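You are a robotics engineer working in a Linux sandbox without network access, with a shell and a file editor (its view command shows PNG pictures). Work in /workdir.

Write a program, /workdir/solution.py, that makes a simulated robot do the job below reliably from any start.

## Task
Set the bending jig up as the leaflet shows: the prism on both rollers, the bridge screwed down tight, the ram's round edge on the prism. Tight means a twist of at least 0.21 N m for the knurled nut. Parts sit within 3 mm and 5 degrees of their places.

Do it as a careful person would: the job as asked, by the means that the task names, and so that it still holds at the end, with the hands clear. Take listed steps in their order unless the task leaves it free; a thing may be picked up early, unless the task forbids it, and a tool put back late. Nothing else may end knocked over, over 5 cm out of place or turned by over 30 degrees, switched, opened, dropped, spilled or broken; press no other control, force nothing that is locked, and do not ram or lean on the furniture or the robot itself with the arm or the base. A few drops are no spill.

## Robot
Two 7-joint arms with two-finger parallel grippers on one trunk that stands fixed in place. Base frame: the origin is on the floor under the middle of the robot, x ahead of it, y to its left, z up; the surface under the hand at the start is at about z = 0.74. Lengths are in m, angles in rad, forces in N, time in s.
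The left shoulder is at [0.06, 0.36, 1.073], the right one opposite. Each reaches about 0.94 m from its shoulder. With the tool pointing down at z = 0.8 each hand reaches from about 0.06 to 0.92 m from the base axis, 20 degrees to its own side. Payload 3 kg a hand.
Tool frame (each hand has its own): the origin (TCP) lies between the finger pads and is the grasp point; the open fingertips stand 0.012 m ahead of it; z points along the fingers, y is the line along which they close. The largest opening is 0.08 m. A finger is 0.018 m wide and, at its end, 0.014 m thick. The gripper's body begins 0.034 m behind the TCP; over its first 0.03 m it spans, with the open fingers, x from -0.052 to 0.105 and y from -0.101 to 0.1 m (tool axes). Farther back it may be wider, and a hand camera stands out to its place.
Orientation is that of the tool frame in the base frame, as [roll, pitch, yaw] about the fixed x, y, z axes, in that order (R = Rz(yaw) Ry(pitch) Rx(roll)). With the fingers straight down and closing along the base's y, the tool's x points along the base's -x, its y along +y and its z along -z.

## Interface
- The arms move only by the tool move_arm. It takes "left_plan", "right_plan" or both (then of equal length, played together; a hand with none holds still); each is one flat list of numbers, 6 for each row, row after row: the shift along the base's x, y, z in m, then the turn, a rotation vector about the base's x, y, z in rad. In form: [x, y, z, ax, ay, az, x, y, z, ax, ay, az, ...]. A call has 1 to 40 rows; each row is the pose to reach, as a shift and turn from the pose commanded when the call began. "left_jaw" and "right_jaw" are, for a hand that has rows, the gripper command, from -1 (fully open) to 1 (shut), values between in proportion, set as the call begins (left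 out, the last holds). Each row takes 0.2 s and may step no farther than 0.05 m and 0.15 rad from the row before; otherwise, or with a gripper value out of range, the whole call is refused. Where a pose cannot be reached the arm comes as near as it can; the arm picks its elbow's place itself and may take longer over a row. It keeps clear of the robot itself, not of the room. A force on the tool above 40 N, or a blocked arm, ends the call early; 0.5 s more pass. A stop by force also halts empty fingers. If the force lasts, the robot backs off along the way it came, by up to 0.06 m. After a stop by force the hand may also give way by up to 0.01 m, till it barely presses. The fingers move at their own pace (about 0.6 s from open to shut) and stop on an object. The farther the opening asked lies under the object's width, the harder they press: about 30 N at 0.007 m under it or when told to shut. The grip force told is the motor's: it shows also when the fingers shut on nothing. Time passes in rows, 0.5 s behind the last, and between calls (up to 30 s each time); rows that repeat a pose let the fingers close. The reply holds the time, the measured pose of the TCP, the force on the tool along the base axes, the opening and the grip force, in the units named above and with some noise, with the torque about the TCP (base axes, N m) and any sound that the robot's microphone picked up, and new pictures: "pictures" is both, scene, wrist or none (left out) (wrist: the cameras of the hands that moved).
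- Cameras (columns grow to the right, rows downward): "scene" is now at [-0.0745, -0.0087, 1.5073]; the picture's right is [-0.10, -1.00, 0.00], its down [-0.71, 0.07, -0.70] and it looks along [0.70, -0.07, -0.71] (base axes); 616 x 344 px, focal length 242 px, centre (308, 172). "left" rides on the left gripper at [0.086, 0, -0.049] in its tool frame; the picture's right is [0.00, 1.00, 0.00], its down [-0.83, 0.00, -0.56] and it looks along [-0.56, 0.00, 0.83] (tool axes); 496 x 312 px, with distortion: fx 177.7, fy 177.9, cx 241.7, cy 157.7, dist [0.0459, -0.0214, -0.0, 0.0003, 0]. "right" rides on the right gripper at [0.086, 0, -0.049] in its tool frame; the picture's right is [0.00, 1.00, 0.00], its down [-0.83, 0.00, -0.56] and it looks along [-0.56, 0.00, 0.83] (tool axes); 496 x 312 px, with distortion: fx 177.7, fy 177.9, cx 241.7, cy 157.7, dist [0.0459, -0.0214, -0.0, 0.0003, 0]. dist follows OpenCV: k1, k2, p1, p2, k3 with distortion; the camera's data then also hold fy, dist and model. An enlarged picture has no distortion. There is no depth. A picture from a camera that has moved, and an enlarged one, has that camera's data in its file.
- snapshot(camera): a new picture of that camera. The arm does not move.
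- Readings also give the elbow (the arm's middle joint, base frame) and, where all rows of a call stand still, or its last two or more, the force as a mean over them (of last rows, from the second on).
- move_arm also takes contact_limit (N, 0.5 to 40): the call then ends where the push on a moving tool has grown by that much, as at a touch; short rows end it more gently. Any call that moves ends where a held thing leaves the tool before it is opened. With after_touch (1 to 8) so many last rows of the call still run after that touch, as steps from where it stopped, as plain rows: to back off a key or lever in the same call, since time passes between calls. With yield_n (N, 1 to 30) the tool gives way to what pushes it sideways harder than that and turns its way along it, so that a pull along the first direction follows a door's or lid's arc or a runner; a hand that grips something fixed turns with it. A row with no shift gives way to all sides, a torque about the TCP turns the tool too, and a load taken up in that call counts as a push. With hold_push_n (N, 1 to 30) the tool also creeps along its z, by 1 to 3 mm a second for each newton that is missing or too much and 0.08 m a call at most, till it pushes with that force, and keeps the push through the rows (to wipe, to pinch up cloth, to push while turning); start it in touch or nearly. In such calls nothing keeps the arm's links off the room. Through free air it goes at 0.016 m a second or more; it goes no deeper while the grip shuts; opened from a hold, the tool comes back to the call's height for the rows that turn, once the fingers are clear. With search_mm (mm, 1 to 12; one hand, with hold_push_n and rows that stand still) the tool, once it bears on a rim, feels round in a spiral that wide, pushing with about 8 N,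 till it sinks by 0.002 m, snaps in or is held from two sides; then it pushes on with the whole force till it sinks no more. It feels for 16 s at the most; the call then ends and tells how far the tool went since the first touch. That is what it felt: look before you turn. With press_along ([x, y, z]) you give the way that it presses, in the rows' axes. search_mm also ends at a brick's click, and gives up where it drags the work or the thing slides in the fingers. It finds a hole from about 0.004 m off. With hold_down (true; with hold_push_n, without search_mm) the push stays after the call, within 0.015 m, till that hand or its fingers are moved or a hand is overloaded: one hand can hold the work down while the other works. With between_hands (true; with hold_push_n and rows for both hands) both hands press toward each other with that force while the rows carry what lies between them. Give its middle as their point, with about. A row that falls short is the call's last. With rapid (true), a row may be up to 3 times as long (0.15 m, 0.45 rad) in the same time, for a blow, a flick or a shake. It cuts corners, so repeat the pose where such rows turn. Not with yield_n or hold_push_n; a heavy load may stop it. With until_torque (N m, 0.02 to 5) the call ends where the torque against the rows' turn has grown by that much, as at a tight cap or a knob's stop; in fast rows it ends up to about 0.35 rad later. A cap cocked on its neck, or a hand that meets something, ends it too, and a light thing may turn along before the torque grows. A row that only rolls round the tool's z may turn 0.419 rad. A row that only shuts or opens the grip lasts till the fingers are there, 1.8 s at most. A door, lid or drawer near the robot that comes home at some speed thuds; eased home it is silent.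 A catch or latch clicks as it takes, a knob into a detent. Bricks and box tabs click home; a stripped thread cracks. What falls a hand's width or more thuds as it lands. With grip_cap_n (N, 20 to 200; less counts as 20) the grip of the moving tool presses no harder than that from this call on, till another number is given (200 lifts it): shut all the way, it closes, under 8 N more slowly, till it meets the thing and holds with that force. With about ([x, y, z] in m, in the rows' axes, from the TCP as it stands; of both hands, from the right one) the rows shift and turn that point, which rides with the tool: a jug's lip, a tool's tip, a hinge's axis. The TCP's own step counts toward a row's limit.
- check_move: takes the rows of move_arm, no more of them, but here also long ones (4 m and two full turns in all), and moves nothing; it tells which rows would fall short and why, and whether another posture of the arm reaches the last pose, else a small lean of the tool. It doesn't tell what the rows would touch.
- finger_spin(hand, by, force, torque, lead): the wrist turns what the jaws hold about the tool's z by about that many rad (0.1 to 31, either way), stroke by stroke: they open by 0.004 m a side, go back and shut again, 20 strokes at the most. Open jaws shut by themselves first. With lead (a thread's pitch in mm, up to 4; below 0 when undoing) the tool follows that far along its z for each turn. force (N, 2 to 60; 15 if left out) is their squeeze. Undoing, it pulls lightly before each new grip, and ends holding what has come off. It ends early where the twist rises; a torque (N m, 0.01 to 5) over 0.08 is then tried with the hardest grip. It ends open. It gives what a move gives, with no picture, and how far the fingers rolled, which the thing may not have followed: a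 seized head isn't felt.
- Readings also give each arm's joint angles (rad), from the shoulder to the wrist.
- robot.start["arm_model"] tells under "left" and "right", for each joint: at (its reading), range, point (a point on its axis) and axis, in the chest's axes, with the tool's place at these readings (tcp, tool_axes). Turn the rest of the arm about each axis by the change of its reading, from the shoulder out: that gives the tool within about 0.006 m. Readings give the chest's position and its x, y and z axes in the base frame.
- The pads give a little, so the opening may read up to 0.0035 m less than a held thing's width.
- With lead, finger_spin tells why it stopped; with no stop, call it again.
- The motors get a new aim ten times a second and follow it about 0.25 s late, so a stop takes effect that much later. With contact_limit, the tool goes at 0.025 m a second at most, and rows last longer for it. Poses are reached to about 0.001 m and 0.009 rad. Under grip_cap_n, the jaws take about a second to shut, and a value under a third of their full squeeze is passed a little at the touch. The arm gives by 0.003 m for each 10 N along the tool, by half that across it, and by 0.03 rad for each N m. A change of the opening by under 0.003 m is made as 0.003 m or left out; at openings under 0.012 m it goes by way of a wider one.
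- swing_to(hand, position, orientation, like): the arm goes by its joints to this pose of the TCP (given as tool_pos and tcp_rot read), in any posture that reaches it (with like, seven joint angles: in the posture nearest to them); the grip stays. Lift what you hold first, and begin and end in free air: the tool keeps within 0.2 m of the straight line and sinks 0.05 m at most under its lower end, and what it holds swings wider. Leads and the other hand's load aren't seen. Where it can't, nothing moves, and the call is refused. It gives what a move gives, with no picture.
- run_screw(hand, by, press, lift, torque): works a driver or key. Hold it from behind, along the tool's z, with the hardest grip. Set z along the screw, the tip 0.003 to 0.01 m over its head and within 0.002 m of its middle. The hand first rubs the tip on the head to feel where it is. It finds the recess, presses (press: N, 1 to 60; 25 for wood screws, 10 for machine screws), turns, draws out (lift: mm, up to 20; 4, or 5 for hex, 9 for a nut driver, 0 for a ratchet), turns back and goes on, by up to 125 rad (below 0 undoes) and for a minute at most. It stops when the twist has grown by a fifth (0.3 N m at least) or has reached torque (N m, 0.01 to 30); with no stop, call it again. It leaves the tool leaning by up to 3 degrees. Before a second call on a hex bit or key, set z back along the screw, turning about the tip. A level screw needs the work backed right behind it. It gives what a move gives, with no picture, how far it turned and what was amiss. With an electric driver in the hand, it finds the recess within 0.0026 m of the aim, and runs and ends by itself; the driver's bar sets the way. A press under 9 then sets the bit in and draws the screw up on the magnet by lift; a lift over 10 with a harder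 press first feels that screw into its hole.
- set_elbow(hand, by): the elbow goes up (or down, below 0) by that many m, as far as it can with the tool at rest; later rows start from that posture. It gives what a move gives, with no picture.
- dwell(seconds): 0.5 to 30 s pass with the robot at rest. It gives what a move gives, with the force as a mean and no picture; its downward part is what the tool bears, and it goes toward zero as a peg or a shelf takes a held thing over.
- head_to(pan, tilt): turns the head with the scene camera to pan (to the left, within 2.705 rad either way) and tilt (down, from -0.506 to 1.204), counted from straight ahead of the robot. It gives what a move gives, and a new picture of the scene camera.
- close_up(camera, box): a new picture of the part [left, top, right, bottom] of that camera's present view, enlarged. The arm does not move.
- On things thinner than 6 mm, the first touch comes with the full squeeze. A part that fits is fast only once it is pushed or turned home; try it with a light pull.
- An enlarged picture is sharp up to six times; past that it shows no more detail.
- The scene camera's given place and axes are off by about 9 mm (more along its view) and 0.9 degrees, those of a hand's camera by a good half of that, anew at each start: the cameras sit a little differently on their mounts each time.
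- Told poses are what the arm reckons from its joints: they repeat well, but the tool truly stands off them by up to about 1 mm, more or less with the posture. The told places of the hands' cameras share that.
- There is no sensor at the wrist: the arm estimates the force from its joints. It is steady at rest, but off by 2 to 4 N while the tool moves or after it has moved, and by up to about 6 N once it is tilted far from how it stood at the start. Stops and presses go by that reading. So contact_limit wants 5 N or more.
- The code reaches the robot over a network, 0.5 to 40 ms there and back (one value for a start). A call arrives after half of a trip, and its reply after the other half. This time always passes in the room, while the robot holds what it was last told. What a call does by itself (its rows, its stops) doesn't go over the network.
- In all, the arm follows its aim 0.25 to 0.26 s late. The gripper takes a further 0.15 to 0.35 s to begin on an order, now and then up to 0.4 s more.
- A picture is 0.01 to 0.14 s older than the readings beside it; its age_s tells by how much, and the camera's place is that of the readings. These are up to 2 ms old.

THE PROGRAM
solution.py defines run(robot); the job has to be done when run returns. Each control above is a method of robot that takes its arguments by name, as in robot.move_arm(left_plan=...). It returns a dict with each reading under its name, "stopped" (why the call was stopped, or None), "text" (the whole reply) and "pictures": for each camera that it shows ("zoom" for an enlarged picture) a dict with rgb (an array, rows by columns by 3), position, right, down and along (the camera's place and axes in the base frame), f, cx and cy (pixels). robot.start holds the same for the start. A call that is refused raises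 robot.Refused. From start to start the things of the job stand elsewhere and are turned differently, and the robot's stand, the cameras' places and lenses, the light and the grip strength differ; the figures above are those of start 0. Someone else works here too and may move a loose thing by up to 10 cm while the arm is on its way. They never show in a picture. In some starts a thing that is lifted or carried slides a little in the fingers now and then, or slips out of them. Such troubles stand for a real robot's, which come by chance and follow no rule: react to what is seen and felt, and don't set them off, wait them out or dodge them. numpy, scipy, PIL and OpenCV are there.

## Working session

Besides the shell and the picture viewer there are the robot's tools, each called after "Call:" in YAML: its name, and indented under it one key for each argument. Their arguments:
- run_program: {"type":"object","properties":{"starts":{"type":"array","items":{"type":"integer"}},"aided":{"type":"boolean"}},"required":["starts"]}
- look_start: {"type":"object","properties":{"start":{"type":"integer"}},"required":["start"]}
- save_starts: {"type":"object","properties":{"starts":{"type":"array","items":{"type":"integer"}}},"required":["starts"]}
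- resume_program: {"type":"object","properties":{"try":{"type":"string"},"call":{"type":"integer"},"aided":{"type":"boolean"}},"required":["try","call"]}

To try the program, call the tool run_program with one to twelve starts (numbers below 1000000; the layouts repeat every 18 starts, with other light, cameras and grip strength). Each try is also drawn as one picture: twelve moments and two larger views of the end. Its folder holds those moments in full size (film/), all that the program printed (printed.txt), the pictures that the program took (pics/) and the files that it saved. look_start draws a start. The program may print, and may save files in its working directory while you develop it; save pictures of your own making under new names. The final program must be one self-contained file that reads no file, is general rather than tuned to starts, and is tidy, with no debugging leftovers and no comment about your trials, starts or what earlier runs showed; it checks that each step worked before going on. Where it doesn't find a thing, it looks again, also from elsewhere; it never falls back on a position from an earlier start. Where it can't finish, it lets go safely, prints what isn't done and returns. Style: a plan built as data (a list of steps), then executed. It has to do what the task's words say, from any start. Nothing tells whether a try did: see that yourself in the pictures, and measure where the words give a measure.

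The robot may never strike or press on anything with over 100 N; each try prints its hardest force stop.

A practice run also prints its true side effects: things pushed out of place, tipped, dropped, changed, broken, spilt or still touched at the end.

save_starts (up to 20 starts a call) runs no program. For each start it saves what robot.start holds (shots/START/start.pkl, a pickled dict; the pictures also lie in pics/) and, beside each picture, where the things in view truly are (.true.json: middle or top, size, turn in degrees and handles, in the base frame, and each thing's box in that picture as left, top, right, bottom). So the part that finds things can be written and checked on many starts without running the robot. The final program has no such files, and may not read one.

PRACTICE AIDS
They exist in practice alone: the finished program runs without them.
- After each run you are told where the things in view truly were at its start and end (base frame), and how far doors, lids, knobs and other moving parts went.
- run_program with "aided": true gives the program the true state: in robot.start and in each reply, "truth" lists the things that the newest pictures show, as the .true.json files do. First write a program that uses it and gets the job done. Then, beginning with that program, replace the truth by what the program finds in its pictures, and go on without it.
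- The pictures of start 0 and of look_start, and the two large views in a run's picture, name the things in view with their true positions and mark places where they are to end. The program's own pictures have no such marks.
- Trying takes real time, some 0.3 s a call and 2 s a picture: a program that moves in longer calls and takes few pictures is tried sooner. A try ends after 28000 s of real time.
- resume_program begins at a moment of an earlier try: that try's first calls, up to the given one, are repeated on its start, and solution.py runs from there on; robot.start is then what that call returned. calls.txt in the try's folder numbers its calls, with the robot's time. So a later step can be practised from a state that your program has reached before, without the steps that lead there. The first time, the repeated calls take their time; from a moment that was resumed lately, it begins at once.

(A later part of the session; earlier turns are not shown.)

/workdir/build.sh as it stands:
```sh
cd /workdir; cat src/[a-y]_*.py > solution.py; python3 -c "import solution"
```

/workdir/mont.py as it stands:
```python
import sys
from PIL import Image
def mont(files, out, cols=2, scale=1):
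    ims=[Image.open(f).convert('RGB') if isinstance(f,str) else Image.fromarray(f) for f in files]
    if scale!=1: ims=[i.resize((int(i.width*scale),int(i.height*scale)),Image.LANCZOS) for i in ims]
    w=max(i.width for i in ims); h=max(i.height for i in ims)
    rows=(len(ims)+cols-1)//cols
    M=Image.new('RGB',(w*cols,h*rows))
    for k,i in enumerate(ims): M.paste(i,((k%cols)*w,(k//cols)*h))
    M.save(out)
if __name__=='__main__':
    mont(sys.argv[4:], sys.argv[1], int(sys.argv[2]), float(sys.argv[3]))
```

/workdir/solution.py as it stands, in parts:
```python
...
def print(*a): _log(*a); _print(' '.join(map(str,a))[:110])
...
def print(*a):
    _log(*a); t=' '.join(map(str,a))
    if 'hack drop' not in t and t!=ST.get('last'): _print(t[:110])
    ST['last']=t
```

```bash
cd /workdir; for s in 0 1 2 8 9 10 19 26; do echo "== $s"; n=$(grep -n HACK runs/058_start$s/trace.txt | tail -1 | cut -d: -f1); tail -n +$n runs/058_start$s/trace.txt | grep -v 'board \|holder \|ram \[\|relax\|measure_jig\|measure_load\|aim \|insert \|misfit\|recover\|=====\|hack drop\|check_jig' | cut -c1-170 | head -$([ $s = 8 ] && echo 34 || echo 11); done; grep -l Traceback runs/058_*/trace.txt
```

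```text
== 0
 136  239  move False HACK [-60.   5. 112.]
 143  247  survey 
      nut [765.4, 47.5, 832.0] yaw 0 tilt 0 err [1.4, -0.5, 0.0] tilt 0
      nut [816.5, 138.0, 747.5] yaw 0 tilt 0 err [1.5, 1.0, 0.5] tilt 0 (cpu 18)
 143  247 choose_grip left [765.0, 48.3, 839.4] yaw -60 lean 10 > [805.8, -9.6, 885.4] yaw -30 lean 10 op 48  
 146  273  measure True [0.98] nut [764.6, 46.3, 831.5] yaw -0 tilt 0 err [0.6, -1.7, -0.5] tilt 0 
 146  273 hover True (cpu 10)
 149  286  measure True [0.85, 0.97] nut [764.0, 46.7, 832.3] yaw -0 tilt 0 err [-0.0, -1.3, 0.3] tilt 0 
 153  291 take True gap 27.1 
 166  305 inspect True  
The jig is set up.
== 1
 138  232  move False HACK [-60.  47. 125.]
 152  268  survey 
      nut [491.5, 231.7, 747.5] yaw 0 tilt 0 err [1.5, -0.3, 0.5] tilt 0
      nut [758.7, 100.6, 765.5] yaw -1 tilt 0 err [-1.3, -0.4, 0.5] tilt 0 (cpu 29)
 152  268 choose_grip left [760.3, 101.5, 774.8] yaw -151 lean 15 > [754.1, 39.8, 887.3] yaw -30 lean 15 op 48  
 159  290  measure True [0.97] nut [758.7, 100.7, 764.8] yaw -1 tilt 0 err [-1.3, -0.3, -0.2] tilt 0 
 159  290 hover True (cpu 18)
 162  312  measure True [0.97, 1.0] nut [759.1, 100.8, 765.2] yaw -1 tilt 0 err [-0.9, -0.2, 0.2] tilt 0 
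 166  316 take True gap 27.3 
   [176 t=330] STOP stopped in row 6 (left hand): the force on the tool changed by as much as was asked; the c
 176  330  move False {'contact_limit': 8.0} rows 10 at [754.8, 38.7, 895.5] yaw -30 lean 15 short 13.7 mm 0.00 F [-1.1  0.6  0.8] T [ 0.06 -0.1   0.09] q [ 0.55  0.76 -0
== 2
 139  231  move False HACK [ 59.   9. 112.]
 154  278  survey 
      nut [653.5, 328.8, 753.1] yaw 74 tilt 54 err [1.5, 0.8, 1.1] tilt 50
      nut [667.7, -16.1, 832.0] yaw -1 tilt 0 err [0.7, 0.9, 0.0] tilt 0 (cpu 30)
 154  278 choose_grip right [667.7, -16.1, 839.5] yaw 89 lean 0 > [707.0, 40.2, 885.5] yaw 30 lean 0 op 48  
 157  289  measure True [0.95] nut [668.2, -16.3, 832.4] yaw -1 tilt 0 err [1.2, 0.7, 0.4] tilt 0 
 157  289 hover True 
 160  297  measure True [0.93, 0.99] nut [668.0, -17.4, 834.3] yaw -1 tilt 1 err [1.0, -0.4, 2.3] tilt 0 
 164  302 take True gap 27.3 
   [174 t=315] STOP stopped in row 9 (right hand): the force on the tool changed by as much as was asked; the 
 174  315  move False {'contact_limit': 8.0} rows 10 at [706.4, 39.3, 886.2] yaw 30 lean 0 short 4.6 mm 0.01 F [-0.7 -1.   0.9] T [ 0.22 -0.03  0.27] q [ 0.4   0.9   0.23
== 8
 142  236  move False HACK [ 53.  48. 125.]
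 149  244  survey 
      nut [852.5, 269.9, 747.5] yaw 0 tilt 0 err [1.5, -0.1, 0.5] tilt 0
      nut [875.3, -8.6, 747.5] yaw 0 tilt 0 err [-4.7, -0.6, 0.5] tilt 180 (cpu 20)
 149  244 choose_grip NONE 
 149  244 study > 
 152  272  measure True [0.97] nut [881.6, -7.4, 747.5] yaw -70 tilt 180 err [1.6, 0.6, 0.5] tilt 180 
 155  281  measure True [0.88] nut [880.0, -7.5, 747.7] yaw -70 tilt 180 err [0.0, 0.5, 0.7] tilt 180 
 155  281 study done (cpu 15)
 155  281 choose_grip NONE 
 155  281 choose_grip NONE 
 155  281 choose_grip NONE 
 155  281 choose_push NONE 
 155  281  choose_push NONE 
 155  281  choose_push NONE 
 155  281  choose_push NONE 
 155  281  choose_push NONE 
 155  281 nudge False 
set a nut on the far post: the nut can't be taken where it lies
 162  297  survey 
      nut [852.7, 270.0, 747.5] yaw 0 tilt 0 err [1.7, 0.0, 0.5] tilt 0
      nut [881.5, -8.0, 747.7] yaw -70 tilt 180 err [1.5, 0.0, 0.7] tilt 180 (cpu 21)
 162  297 choose_grip NONE 
 162  297 study > 
 165  329  measure True [0.97] nut [881.6, -7.0, 747.5] yaw -70 tilt 180 err [1.6, 1.0, 0.5] tilt 180 
 168  341  measure True [0.93] nut [879.9, -7.6, 747.5] yaw -70 tilt 180 err [-0.1, 0.4, 0.5] tilt 180 
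 168  341 study done (cpu 19)
 168  341 choose_grip NONE 
 168  341 choose_grip NONE 
 168  341 choose_grip NONE 
 168  341 choose_push NONE 
 168  341  choose_push NONE 
 168  341  choose_push NONE 
 168  341  choose_push NONE 
== 9
 146  279  move False HACK [ 46.  47. 125.]
 153  287  survey 
      nut [587.1, 162.5, 747.5] yaw 0 tilt 0 err [0.1, 0.5, 0.5] tilt 0
      nut [760.8, 0.4, 765.5] yaw -180 tilt 180 err [-0.2, -0.6, 0.5] tilt 180 (cpu 27)
 153  287 choose_grip NONE 
 153  287 study > 
 156  322  measure True [0.85] nut [760.2, 0.4, 765.2] yaw 180 tilt 180 err [-0.8, -0.6, 0.2] tilt 180 
 159  353  measure True [0.85, 0.82] nut [760.0, 0.8, 765.7] yaw -180 tilt 180 err [-1.0, -0.2, 0.7] tilt 180 
 159  353 study done (cpu 54)
 159  353 choose_grip NONE 
 159  353 choose_grip right [761.4, -4.2, 770.6] yaw 105 lean 35 > [460.9, 83.5, 761.3] yaw 75 lean 42 op 48 rough 
== 10
 149  250  move False HACK [ 59.  -3. 112.]
 159  262  survey 
      nut [656.7, -67.8, 832.0] yaw 0 tilt 0 err [0.7, 0.2, 0.0] tilt 0
      nut [711.4, 118.9, 747.5] yaw 0 tilt 0 err [-0.6, -0.1, 0.5] tilt 0 (cpu 19)
 159  262 choose_grip right [656.7, -67.8, 839.5] yaw 60 lean 0 > [706.1, -10.3, 885.5] yaw 30 lean 0 op 48  
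 162  289  measure True [0.98] nut [657.0, -66.9, 831.6] yaw 0 tilt 0 err [1.0, 1.1, -0.4] tilt 0 
 162  289 hover True 
 165  298  measure True [0.98, 1.0] nut [656.9, -67.4, 832.5] yaw 0 tilt 0 err [0.9, 0.6, 0.5] tilt 0 
 169  303 take True gap 27.1 
   [177 t=312] STOP stopped in row 10 (right hand): the force on the tool changed by as much as was asked; the
 177  312  move False {'contact_limit': 8.0} rows 10 at [706.8, -10.2, 885.1] yaw 30 lean 0 short 4.3 mm 0.01 F [-2.4 -0.3 -0.6] T [ 0.21 -0.26  0.12] q [ 0.35  0.8   0.2
== 19
 136  238  move False HACK [ 68.  -0. 112.]
 143  246  survey 
      nut [710.5, -30.9, 832.0] yaw 0 tilt 0 err [1.5, -0.9, 0.0] tilt 0
      nut [490.0, 233.2, 747.5] yaw 0 tilt 0 err [-0.0, 1.2, 0.5] tilt 0 (cpu 17)
 143  246 choose_grip left [710.5, -30.9, 839.5] yaw -15 lean 0 > [756.8, 39.2, 885.5] yaw -30 lean 0 op 48  
 146  273  measure True [0.96] nut [708.9, -30.9, 831.3] yaw -0 tilt 0 err [-0.1, -0.9, -0.7] tilt 0 
 146  273 hover True (cpu 14)
 149  290  measure True [1.0] nut [710.0, -31.0, 832.2] yaw -0 tilt 0 err [1.0, -1.0, 0.2] tilt 0 
 153  295 take True gap 27.4 
   [163 t=305] STOP stopped in row 9 (left hand): the force on the tool changed by as much as was asked; the c
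 163  305  move False {'contact_limit': 8.0} rows 10 at [756.8, 38.8, 884.6] yaw -30 lean 1 short 4.3 mm 0.01 F [ 0.  -0.7  0.7] T [0.1  0.12 0.09] q [ 0.52  0.92 -0.15  
== 26
 138  237  move False HACK [ 63.  10. 112.]
 146  245  survey 
      nut [720.6, -22.5, 832.0] yaw 0 tilt 0 err [1.6, 0.5, 0.0] tilt 0
      nut [847.5, 267.7, 747.5] yaw 0 tilt 0 err [-3.5, -2.3, 0.5] tilt 0 (cpu 18)
 146  245 choose_grip left [720.6, -22.5, 839.5] yaw -60 lean 0 > [756.7, 39.6, 885.5] yaw -30 lean 0 op 48  
 149  272  measure True [0.96] nut [718.3, -23.5, 831.3] yaw 0 tilt 0 err [-0.7, -0.5, -0.7] tilt 0 
 149  272 hover True (cpu 9)
 152  286  measure True [0.96, 1.0] nut [718.0, -23.0, 832.2] yaw 1 tilt 0 err [-1.0, 0.0, 0.2] tilt 0 
 156  290 take True gap 27.0 
   [164 t=299] STOP stopped in row 9 (left hand): the force on the tool changed by as much as was asked; the c
 164  299  move False {'contact_limit': 8.0} rows 10 at [755.5, 40.0, 884.6] yaw -30 lean 0 short 4.3 mm 0.01 F [-1.   0.7 -1. ] T [ 0.18 -0.1   0.18] q [ 0.55  0.92 -0.1
```

```bash
cd /workdir; sh build.sh; awk 'length>120{print FILENAME": "FNR": "length}' solution.py; diff tmp/solution056.py solution.py; cp solution.py tmp/solution059.py; rm -rf tmp/src059; cp -r src tmp/src059
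```

```text
344,345c344,346
<         """Whether it lies higher than anything but the jig could hold it."""
<         return self.bottom > LEVEL + 0.03
---
>         """Whether it hangs in the jig, at a height where no search looks for it."""
>         height = self.bottom - LEVEL
>         return height > 0.03 and not (self.kind == "nut" and abs(height - RAM_Z) < 0.005)
656a658,661
> def overturned(part):
>     return part.kind == "nut" and part.pose[2, 2] < 0.9
> 
> 
769c774
<     chart = Chart(view, min(thing.middle[2], LEVEL + 0.02), area, step)
---
>     chart = Chart(view, min(thing.middle[2], thing.bottom + 0.02), area, step)
813a819,828
> def perched(view, lie, area, others):
>     """Poses of a nut on top of the prism in the jig whose silhouette fits the view's colours."""
>     for prism in (other for other in others if other.kind == "prism" and other.seat is not None):
>         lifted = lie._replace(pose=shift(z=RAM_Z) @ lie.pose)
>         for nut in matches(view, "nut", lifted, around(prism.middle, 0.1), others + view.hand):
>             foot = np.r_[nut.middle[:2], nut.bottom - 0.004]
>             if prism.distance(foot[None]) < 0.002 and ((area[0] < foot[:2]) & (foot[:2] < area[1])).all():
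>                 yield nut
> 
> 
827a843,845
>         if kind == "nut" and lie.spread is ON_TABLE:
>             nuts = perched(view, lie, area, others)  # favoured, as they also pass for nuts behind the jig
>             tries += [(nut, lie.doubt - 0.15, lie.spread) for nut in nuts]
1408c1426
<     elif part.kind == "nut" and part.pose[2, 2] < 0.9:
---
>     elif overturned(part):
1413a1432,1439
> def relays(room, part):
>     """Sets of poses to bring a part to: lying as it should, or else, for a start, lying as it does."""
>     yield free_poses(room, part)
>     spot, foot = free_spot(room, part), np.r_[part.middle[:2], part.bottom]
>     if (on_edge(part) or overturned(part)) and np.linalg.norm(spot - foot) > 0.04:
>         yield frame(spot) @ spins(Z, 15) @ frame(-foot) @ part.pose
> 
> 
1605a1632,1634
>         for arm in self.arms if self.room.seated("prism") else ():
>             behind = apply(self.room.jig.pose, (-0.035 * arm.side, 0.04, 0.04))
>             yield from self.views_from(arm, [viewpoint(arm, behind, deg(-90 * arm.side), LEVEL + 0.2)])
1934,1935c1963,1965
<         goals = free_poses(self.room, part)
<         grip = choose_grip(self.arms, [part], goals, 0.05, True)
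---
>         for goals in relays(self.room, part):
>             if grip := choose_grip(self.arms, [part], goals, 0.05, True):
>                 break
```

Call:
run_program:
  starts: [211,212,213,214,215,216,217,218,219,220,221,222]
  aided: false

```text
start 211: the program ran to its end; ended at 773 s after 439 calls; force stops 0; side effects: none; picture: runs/059_start211/film.png
truly, at the start (base frame, m): support roller middle [0.639, 0.202, 0.761], turned -111.0 degrees; support roller middle [0.618, 0.144, 0.761], turned -111.0 degrees; concrete prism middle [0.418, -0.047, 0.76], turned 154.0 degrees; blue bridge middle [0.737, -0.137, 0.749], turned -160.0 degrees; loading ram middle [0.453, -0.319, 0.75], turned -176.0 degrees; knurled nut middle [0.521, 0.054, 0.747], turned 125.0 degrees; knurled nut middle [0.688, 0.019, 0.747], turned -96.0 degrees; parts board middle [0.661, 0.161, 0.75], turned -111.0 degrees; wooden holder middle [0.643, -0.4, 0.754], turned -90.0 degrees; bending jig base middle [0.608, -0.11, 0.81], turned -90.0 degrees
truly, at the end (base frame, m): support roller middle [0.608, -0.16, 0.78], turned -90.0 degrees; support roller middle [0.608, -0.06, 0.78], turned -90.0 degrees; concrete prism middle [0.608, -0.11, 0.805], turned -90.0 degrees; blue bridge middle [0.608, -0.11, 0.854], turned -90.0 degrees; loading ram middle [0.608, -0.111, 0.863], turned 90.0 degrees; knurled nut middle [0.56, -0.11, 0.87], turned 88.0 degrees; knurled nut middle [0.656, -0.11, 0.87], turned -101.0 degrees; wooden holder middle [0.643, -0.4, 0.754], turned -90.0 degrees
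stand the ram on the prism: the ram didn't come up (stopped in row 7 (right hand): the held thing left the tool; the commanded pose is now the measured one)
The jig is set up.

start 212: the program ran to its end; ended at 700 s after 415 calls; force stops 0; side effects: none; picture: runs/059_start212/film.png
truly, at the start (base frame, m): support roller middle [0.731, 0.316, 0.761], turned -98.0 degrees; support roller middle [0.722, 0.255, 0.761], turned -98.0 degrees; concrete prism middle [0.506, -0.096, 0.76], turned 123.0 degrees; blue bridge middle [0.864, -0.193, 0.749], turned -3.0 degrees; loading ram middle [0.639, -0.319, 0.75], turned -131.0 degrees; knurled nut middle [0.831, 0.114, 0.747], turned 177.0 degrees; knurled nut middle [0.604, 0.397, 0.747], turned -58.0 degrees; wooden holder middle [0.743, -0.25, 0.754], turned -90.0 degrees; parts board middle [0.761, 0.281, 0.75], turned -98.0 degrees; bending jig base middle [0.708, 0.04, 0.81], turned -90.0 degrees
truly, at the end (base frame, m): support roller middle [0.708, -0.01, 0.78], turned -90.0 degrees; support roller middle [0.708, 0.09, 0.78], turned -90.0 degrees; concrete prism middle [0.708, 0.04, 0.805], turned 90.0 degrees; blue bridge middle [0.708, 0.04, 0.854], turned -90.0 degrees; loading ram middle [0.707, 0.04, 0.863], turned 90.0 degrees; knurled nut middle [0.66, 0.04, 0.87], turned -84.0 degrees; knurled nut middle [0.756, 0.04, 0.87], turned -108.0 degrees
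lay the left roller in its saddle: the roller didn't come up (stopped in row 8 (left hand): the held thing left the tool; the commanded pose is now the measured one)
The jig is set up.

start 213: the program ran to its end; ended at 922 s after 440 calls; force stops 0; side effects: none; picture: runs/059_start213/film.png
truly, at the start (base frame, m): support roller middle [0.717, 0.264, 0.761], turned -76.0 degrees; support roller middle [0.732, 0.205, 0.761], turned -76.0 degrees; concrete prism middle [0.543, -0.241, 0.76], turned -88.0 degrees; blue bridge middle [0.572, -0.057, 0.749], turned 17.0 degrees; loading ram middle [0.745, -0.391, 0.75], turned -13.0 degrees; knurled nut middle [0.507, 0.163, 0.747], turned 148.0 degrees; wooden holder middle [0.743, -0.3, 0.754], turned -90.0 degrees; parts board middle [0.759, 0.243, 0.75], turned -76.0 degrees; bending jig base middle [0.708, -0.01, 0.81], turned -90.0 degrees
truly, at the end (base frame, m): support roller middle [0.708, -0.06, 0.78], turned -90.0 degrees; support roller middle [0.708, 0.04, 0.78], turned -90.0 degrees; concrete prism middle [0.707, -0.011, 0.805], turned -90.0 degrees; blue bridge middle [0.708, -0.01, 0.854], turned 90.0 degrees; loading ram middle [0.708, -0.01, 0.863], turned 90.0 degrees; knurled nut middle [0.756, -0.011, 0.87], turned 153.0 degrees; knurled nut middle [0.66, -0.01, 0.87], turned 95.0 degrees
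lay the prism on the rollers: the prism doesn't show well
set the bridge on the posts: the bridge didn't come up (stopped in row 7 (left hand): the held thing left the tool; the commanded pose is now the measured one)
set a nut on the near post: the left arm stopped on its way (stopped in row 8 (left hand): the held thing left the tool; the commanded pose is now the measured one)
The jig is set up.

start 214: the program ran to its end; ended at 614 s after 377 calls; force stops 0; side effects: none; picture: runs/059_start214/film.png
truly, at the start (base frame, m): support roller middle [0.603, 0.331, 0.761], turned -111.0 degrees; support roller middle [0.581, 0.274, 0.761], turned -111.0 degrees; concrete prism middle [0.489, 0.086, 0.76], turned -161.0 degrees; blue bridge middle [0.474, -0.129, 0.749], turned -161.0 degrees; loading ram middle [0.683, -0.126, 0.75], turned -103.0 degrees; knurled nut middle [0.886, 0.315, 0.747], turned 1.0 degrees; knurled nut middle [0.672, 0.274, 0.755], turned -7.0 degrees; parts board middle [0.625, 0.29, 0.75], turned -111.0 degrees; bending jig base middle [0.708, 0.04, 0.81], turned -90.0 degrees
truly, at the end (base frame, m): support roller middle [0.707, -0.01, 0.78], turned -90.0 degrees; support roller middle [0.708, 0.09, 0.78], turned -90.0 degrees; concrete prism middle [0.707, 0.04, 0.805], turned 90.0 degrees; blue bridge middle [0.708, 0.04, 0.854], turned -90.0 degrees; loading ram middle [0.708, 0.039, 0.863], turned 90.0 degrees; knurled nut middle [0.66, 0.04, 0.87], turned -40.0 degrees; knurled nut middle [0.756, 0.04, 0.87], turned -93.0 degrees; parts board middle [0.625, 0.29, 0.75], turned -111.0 degrees
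The jig is set up.

start 215: the program ran to its end; ended at 653 s after 398 calls; force stops 0; side effects: none; picture: runs/059_start215/film.png
truly, at the start (base frame, m): support roller middle [0.577, 0.252, 0.761], turned -91.0 degrees; support roller middle [0.576, 0.191, 0.761], turned -91.0 degrees; concrete prism middle [0.436, 0.056, 0.76], turned 107.0 degrees; blue bridge middle [0.407, -0.238, 0.749], turned 50.0 degrees; loading ram middle [0.509, -0.366, 0.75], turned -119.0 degrees; knurled nut middle [0.695, 0.28, 0.751], turned -84.0 degrees; knurled nut middle [0.433, 0.202, 0.747], turned 128.0 degrees; parts board middle [0.612, 0.221, 0.75], turned -91.0 degrees; wooden holder middle [0.643, -0.3, 0.754], turned -90.0 degrees; bending jig base middle [0.608, -0.01, 0.81], turned -90.0 degrees; leaflet middle [0.852, -0.054, 0.873], turned -105.0 degrees
truly, at the end (base frame, m): support roller middle [0.608, -0.06, 0.78], turned -90.0 degrees; support roller middle [0.608, 0.04, 0.78], turned -90.0 degrees; concrete prism middle [0.609, -0.009, 0.805], turned 90.0 degrees; blue bridge middle [0.608, -0.01, 0.854], turned 89.0 degrees; loading ram middle [0.608, -0.009, 0.863], turned 90.0 degrees; knurled nut middle [0.56, -0.01, 0.87], turned -154.0 degrees; knurled nut middle [0.656, -0.01, 0.87], turned 113.0 degrees; wooden holder middle [0.643, -0.3, 0.754], turned -90.0 degrees; parts board middle [0.612, 0.222, 0.75], turned -91.0 degrees
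set a nut on the far post: the nut doesn't show in the left hand
The jig is set up.

start 216: the program ran to its end; ended at 843 s after 496 calls; force stops 0; side effects: none; picture: runs/059_start216/film.png
truly, at the start (base frame, m): support roller middle [0.646, 0.282, 0.761], turned -101.0 degrees; support roller middle [0.635, 0.222, 0.761], turned -101.0 degrees; concrete prism middle [0.63, -0.34, 0.76], turned 69.0 degrees; blue bridge middle [0.751, -0.205, 0.749], turned 106.0 degrees; loading ram middle [0.535, -0.081, 0.75], turned -70.0 degrees; knurled nut middle [0.53, 0.081, 0.747], turned -88.0 degrees; knurled nut middle [0.815, 0.137, 0.747], turned 62.0 degrees; parts board middle [0.675, 0.245, 0.75], turned -101.0 degrees; wooden holder middle [0.793, -0.3, 0.754], turned -90.0 degrees; bending jig base middle [0.758, -0.01, 0.81], turned -90.0 degrees
truly, at the end (base frame, m): support roller middle [0.758, -0.06, 0.78], turned -90.0 degrees; support roller middle [0.758, 0.04, 0.78], turned -90.0 degrees; concrete prism middle [0.758, -0.011, 0.805], turned 90.0 degrees; blue bridge middle [0.757, -0.01, 0.854], turned 90.0 degrees; loading ram middle [0.757, -0.009, 0.863], turned 90.0 degrees; knurled nut middle [0.806, -0.01, 0.87], turned -113.0 degrees; knurled nut middle [0.71, -0.01, 0.87], turned 8.0 degrees
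The jig is set up.

start 217: the program ran to its end; ended at 625 s after 371 calls; force stops 0; side effects: none; picture: runs/059_start217/film.png
truly, at the start (base frame, m): support roller middle [0.655, 0.299, 0.761], turned -91.0 degrees; support roller middle [0.654, 0.238, 0.761], turned -91.0 degrees; concrete prism middle [0.817, -0.364, 0.76], turned 148.0 degrees; blue bridge middle [0.512, 0.127, 0.749], turned 4.0 degrees; loading ram middle [0.444, -0.13, 0.75], turned -117.0 degrees; knurled nut middle [0.49, 0.232, 0.747], turned 171.0 degrees; knurled nut middle [0.516, 0.337, 0.747], turned 3.0 degrees; parts board middle [0.69, 0.268, 0.75], turned -91.0 degrees; wooden holder middle [0.743, -0.25, 0.754], turned -90.0 degrees; bending jig base middle [0.708, 0.04, 0.81], turned -90.0 degrees
truly, at the end (base frame, m): support roller middle [0.708, -0.01, 0.78], turned -90.0 degrees; support roller middle [0.708, 0.09, 0.78], turned -90.0 degrees; concrete prism middle [0.708, 0.04, 0.805], turned -90.0 degrees; blue bridge middle [0.708, 0.04, 0.854], turned 90.0 degrees; loading ram middle [0.708, 0.04, 0.863], turned 90.0 degrees; knurled nut middle [0.66, 0.04, 0.87], turned 127.0 degrees; knurled nut middle [0.756, 0.04, 0.87], turned -55.0 degrees; parts board middle [0.69, 0.268, 0.75], turned -91.0 degrees
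The jig is set up.

start 218: the program ran to its end; ended at 607 s after 377 calls; force stops 0; side effects: none; picture: runs/059_start218/film.png
truly, at the start (base frame, m): support roller middle [0.585, 0.299, 0.761], turned -105.0 degrees; support roller middle [0.57, 0.24, 0.761], turned -105.0 degrees; concrete prism middle [0.431, -0.095, 0.76], turned 49.0 degrees; blue bridge middle [0.567, -0.286, 0.749], turned -65.0 degrees; loading ram middle [0.722, -0.158, 0.75], turned -151.0 degrees; knurled nut middle [0.652, 0.328, 0.752], turned 175.0 degrees; knurled nut middle [0.639, -0.097, 0.747], turned 94.0 degrees; parts board middle [0.611, 0.26, 0.75], turned -105.0 degrees; wooden holder middle [0.693, -0.25, 0.754], turned -90.0 degrees; bending jig base middle [0.658, 0.04, 0.81], turned -90.0 degrees; leaflet middle [0.853, 0.144, 0.873], turned -91.0 degrees
truly, at the end (base frame, m): support roller middle [0.658, -0.01, 0.78], turned -90.0 degrees; support roller middle [0.658, 0.089, 0.78], turned -90.0 degrees; concrete prism middle [0.659, 0.039, 0.805], turned 90.0 degrees; blue bridge middle [0.658, 0.04, 0.854], turned -91.0 degrees; loading ram middle [0.658, 0.041, 0.863], turned 89.0 degrees; knurled nut middle [0.61, 0.04, 0.87], turned 52.0 degrees; knurled nut middle [0.706, 0.04, 0.87], turned 72.0 degrees; parts board middle [0.611, 0.26, 0.75], turned -105.0 degrees
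The jig is set up.

start 219: the program ran to its end; ended at 700 s after 405 calls; force stops 0; side effects: none; picture: runs/059_start219/film.png
truly, at the start (base frame, m): support roller middle [0.526, 0.283, 0.761], turned -102.0 degrees; support roller middle [0.514, 0.223, 0.761], turned -102.0 degrees; concrete prism middle [0.467, -0.214, 0.76], turned 149.0 degrees; blue bridge middle [0.787, -0.173, 0.749], turned 37.0 degrees; loading ram middle [0.488, -0.067, 0.75], turned -2.0 degrees; knurled nut middle [0.53, -0.002, 0.747], turned 13.0 degrees; knurled nut middle [0.59, 0.284, 0.755], turned 22.0 degrees; parts board middle [0.554, 0.246, 0.75], turned -102.0 degrees; wooden holder middle [0.693, -0.3, 0.754], turned -90.0 degrees; bending jig base middle [0.658, -0.01, 0.81], turned -90.0 degrees
truly, at the end (base frame, m): support roller middle [0.659, -0.059, 0.78], turned -90.0 degrees; support roller middle [0.658, 0.04, 0.78], turned -90.0 degrees; concrete prism middle [0.657, -0.01, 0.805], turned -90.0 degrees; blue bridge middle [0.658, -0.009, 0.854], turned 90.0 degrees; loading ram middle [0.658, -0.009, 0.863], turned 90.0 degrees; knurled nut middle [0.61, -0.01, 0.87], turned 3.0 degrees; knurled nut middle [0.706, -0.009, 0.87], turned -11.0 degrees; parts board middle [0.554, 0.246, 0.75], turned -102.0 degrees; wooden holder middle [0.693, -0.3, 0.754], turned -90.0 degrees
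set a nut on the far post: the nut didn't come up (stopped in row 5 (left hand): the held thing left the tool; the commanded pose is now the measured one)
The jig is set up.

start 220: the program ran to its end; ended at 655 s after 400 calls; force stops 0; side effects: none; picture: runs/059_start220/film.png
truly, at the start (base frame, m): support roller middle [0.532, 0.209, 0.761], turned -113.0 degrees; support roller middle [0.508, 0.152, 0.761], turned -113.0 degrees; concrete prism middle [0.475, -0.028, 0.76], turned -47.0 degrees; blue bridge middle [0.595, -0.322, 0.749], turned -158.0 degrees; loading ram middle [0.793, -0.027, 0.75], turned 101.0 degrees; knurled nut middle [0.712, 0.206, 0.747], turned -151.0 degrees; knurled nut middle [0.772, 0.101, 0.747], turned -149.0 degrees; parts board middle [0.552, 0.167, 0.75], turned -113.0 degrees; wooden holder middle [0.693, -0.35, 0.754], turned -90.0 degrees; bending jig base middle [0.658, -0.06, 0.81], turned -90.0 degrees
truly, at the end (base frame, m): support roller middle [0.658, -0.11, 0.78], turned -90.0 degrees; support roller middle [0.658, -0.011, 0.78], turned -90.0 degrees; concrete prism middle [0.658, -0.06, 0.805], turned -90.0 degrees; blue bridge middle [0.658, -0.06, 0.854], turned -90.0 degrees; loading ram middle [0.658, -0.059, 0.863], turned 90.0 degrees; knurled nut middle [0.706, -0.06, 0.87], turned 168.0 degrees; knurled nut middle [0.61, -0.06, 0.87], turned 165.0 degrees; wooden holder middle [0.693, -0.35, 0.754], turned -90.0 degrees
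The jig is set up.

start 221: the program ran to its end; ended at 857 s after 515 calls; force stops 0; side effects: none; picture: runs/059_start221/film.png
truly, at the start (base frame, m): support roller middle [0.774, 0.224, 0.761], turned -94.0 degrees; support roller middle [0.769, 0.163, 0.761], turned -94.0 degrees; concrete prism middle [0.623, -0.276, 0.76], turned -85.0 degrees; blue bridge middle [0.878, -0.119, 0.749], turned 8.0 degrees; loading ram middle [0.59, -0.121, 0.75], turned -36.0 degrees; knurled nut middle [0.654, 0.012, 0.747], turned 81.0 degrees; knurled nut middle [0.606, 0.184, 0.747], turned 161.0 degrees; wooden holder middle [0.793, -0.3, 0.754], turned -90.0 degrees; bending jig base middle [0.758, -0.01, 0.81], turned -90.0 degrees; parts board middle [0.807, 0.191, 0.75], turned -94.0 degrees
truly, at the end (base frame, m): support roller middle [0.758, -0.061, 0.78], turned -90.0 degrees; support roller middle [0.758, 0.04, 0.78], turned -90.0 degrees; concrete prism middle [0.758, -0.01, 0.805], turned -90.0 degrees; blue bridge middle [0.758, -0.01, 0.854], turned -90.0 degrees; loading ram middle [0.757, -0.01, 0.863], turned 90.0 degrees; knurled nut middle [0.71, -0.01, 0.87], turned 10.0 degrees; knurled nut middle [0.806, -0.01, 0.87], turned 115.0 degrees
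The jig is set up.

start 222: the program ran to its end; ended at 654 s after 380 calls; force stops 0; side effects: none; picture: runs/059_start222/film.png
truly, at the start (base frame, m): support roller middle [0.725, 0.157, 0.761], turned -87.0 degrees; support roller middle [0.728, 0.095, 0.761], turned -87.0 degrees; concrete prism middle [0.623, -0.101, 0.76], turned -78.0 degrees; blue bridge middle [0.548, -0.275, 0.749], turned -138.0 degrees; loading ram middle [0.812, -0.296, 0.75], turned 126.0 degrees; knurled nut middle [0.845, 0.143, 0.75], turned -76.0 degrees; knurled nut middle [0.632, 0.077, 0.747], turned 93.0 degrees; parts board middle [0.761, 0.128, 0.75], turned -87.0 degrees; bending jig base middle [0.758, -0.11, 0.81], turned -90.0 degrees; wooden holder middle [0.793, -0.4, 0.754], turned -90.0 degrees
truly, at the end (base frame, m): support roller middle [0.759, -0.06, 0.78], turned -90.0 degrees; support roller middle [0.759, -0.16, 0.78], turned -90.0 degrees; concrete prism middle [0.759, -0.11, 0.805], turned -90.0 degrees; blue bridge middle [0.758, -0.11, 0.854], turned -90.0 degrees; loading ram middle [0.758, -0.11, 0.863], turned 89.0 degrees; knurled nut middle [0.71, -0.11, 0.87], turned -106.0 degrees; knurled nut middle [0.806, -0.11, 0.87], turned 56.0 degrees
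The jig is set up.
```

```bash
cd /workdir; python3 - <<'E'
import glob
from mont import mont
fs=[]
for s in range(211,223):
    p=sorted(f for f in glob.glob(f'runs/059_start{s}/pics/*.png') if 'left' in f or 'right' in f)
    fs.append(p[-1])
print(fs)
mont(fs,'tmp/m.png',3,0.9)
E
cat runs/059_start213/printed.txt | cut -c1-200; ls runs/059_start213; cmp solution.py tmp/solution059.py && cmp solution.py runs/059_start222/solution.py && echo same; grep -h 'stroke turn' runs/052_start19[0-3]/trace.txt | grep -v 'met None' | cut -c1-90 | head -24
```

```text
['runs/059_start211/pics/482_right.png', 'runs/059_start212/pics/455_right.png', 'runs/059_start213/pics/483_right.png', 'runs/059_start214/pics/417_right.png', 'runs/059_start215/pics/440_right.png', 'runs/059_start216/pics/538_right.png', 'runs/059_start217/pics/411_right.png', 'runs/059_start218/pics/417_right.png', 'runs/059_start219/pics/447_right.png', 'runs/059_start220/pics/442_right.png', 'runs/059_start221/pics/558_right.png', 'runs/059_start222/pics/416_right.png']
lay the prism on the rollers: the prism doesn't show well
set the bridge on the posts: the bridge didn't come up (stopped in row 7 (left hand): the held thing left the tool; the commanded pose is now the measured one)
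set a nut on the near post: the left arm stopped on its way (stopped in row 8 (left hand): the held thing left the tool; the commanded pose is now the measured one)
The jig is set up.
calls.txt
film
film.png
pics
printed.txt
solution.py
same
 273  470 stroke turn 4.3 met 3.1 grip 25.7 
 281  479 stroke turn 1.2 met 0.0 grip 26.0 
 289  488 stroke turn 1.2 met 0.0 grip 25.9 
 425  778 stroke turn 4.6 met 3.4 grip 26.4 
 433  788 stroke turn 1.2 met 0.0 grip 25.9 
 441  797 stroke turn 1.2 met 0.0 grip 25.6 
 223  372 stroke turn 4.9 met 3.6 grip 23.9 
 231  388 stroke turn 3.4 met 2.2 grip 24.2 
 239  398 stroke turn 1.2 met 0.0 grip 24.2 
 247  409 stroke turn 2.3 met 1.1 grip 24.3 
 255  418 stroke turn 1.2 met 0.0 grip 23.9 
 263  426 stroke turn 1.2 met 0.0 grip 23.7 
 354  572 stroke turn 4.5 met 3.2 grip 23.9 
 362  582 stroke turn 1.2 met 0.0 grip 24.4 
 370  591 stroke turn 1.2 met 0.0 grip 23.9 
 241  400 stroke turn 4.9 met 3.6 grip 40.0 
 249  411 stroke turn 1.2 met 0.0 grip 39.9 
 257  419 stroke turn 1.2 met 0.0 grip 40.5 
 345  555 stroke turn 2.2 met 0.9 grip 40.0 
 353  566 stroke turn 2.0 met 0.8 grip 40.1 
 361  576 stroke turn 1.2 met 0.0 grip 39.5 
 369  584 stroke turn 1.2 met 0.0 grip 40.1 
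```

View /workdir/runs/059_start213/film.png

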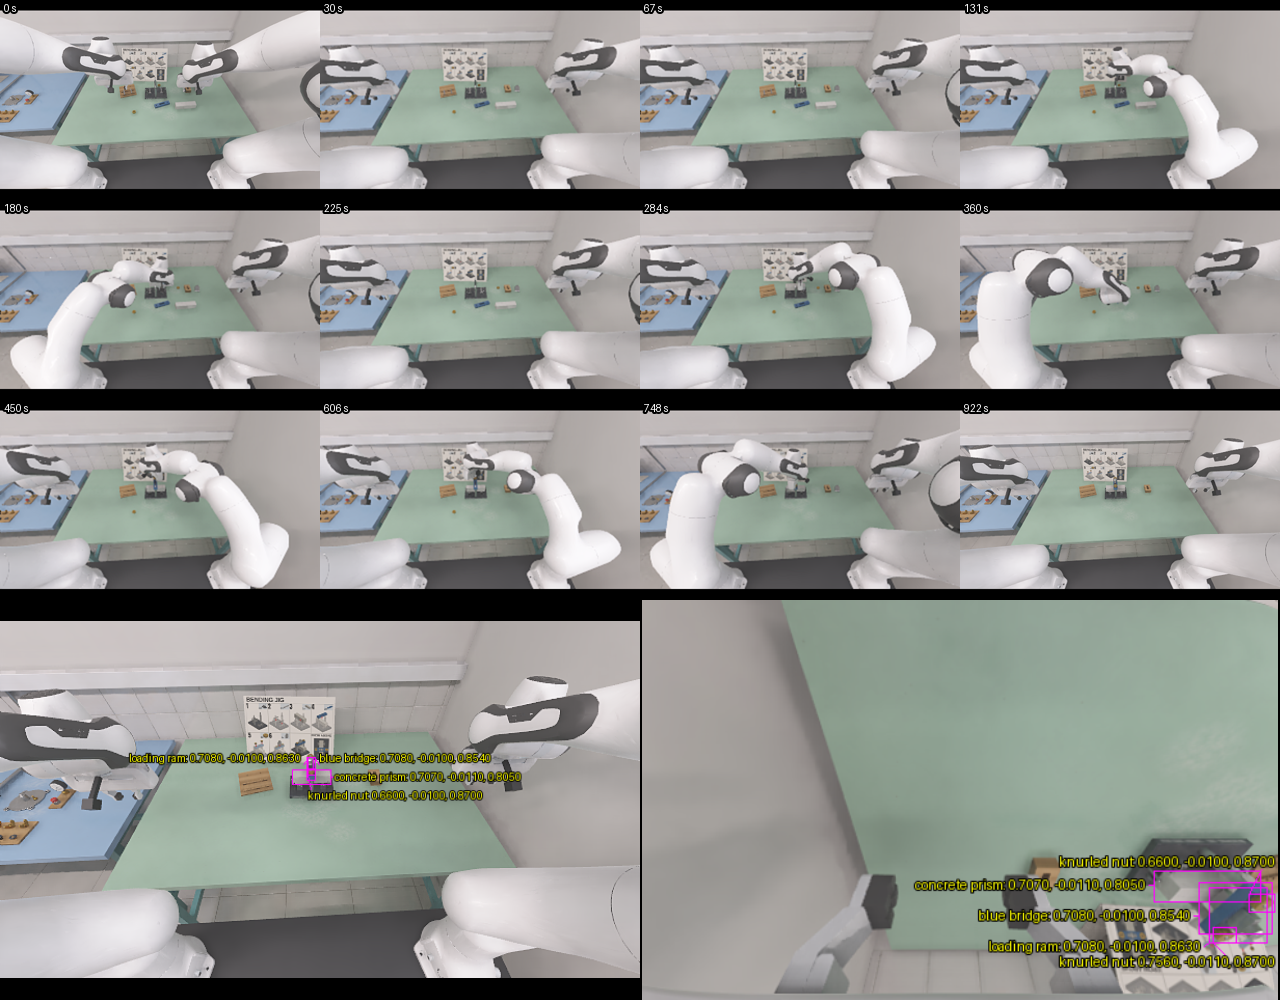

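View /workdir/tmp/m.png

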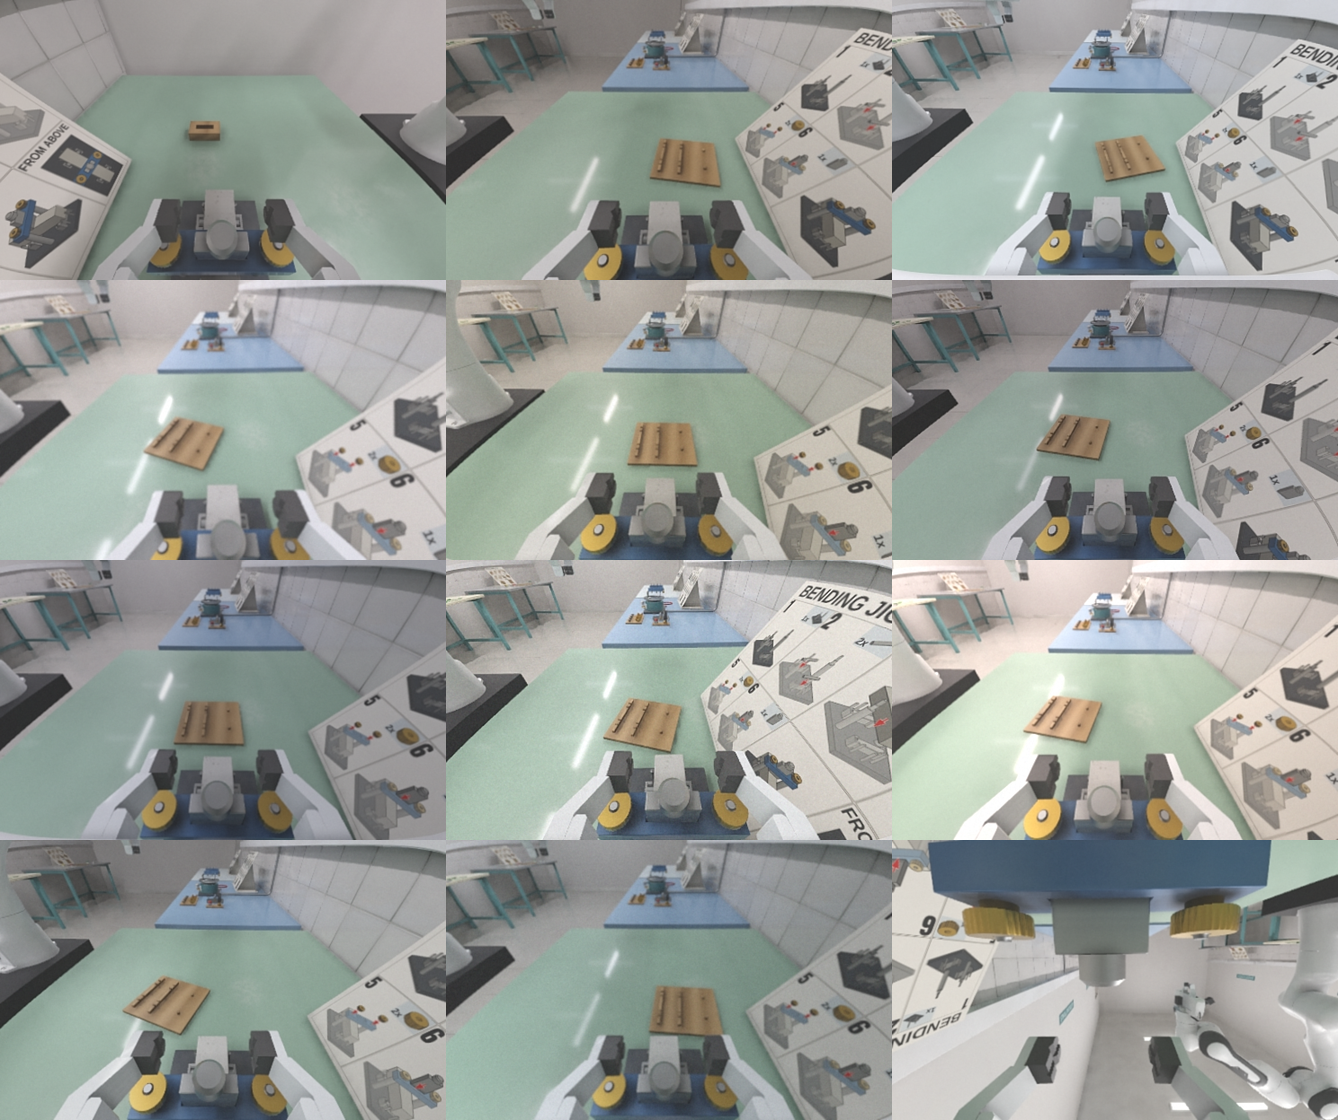

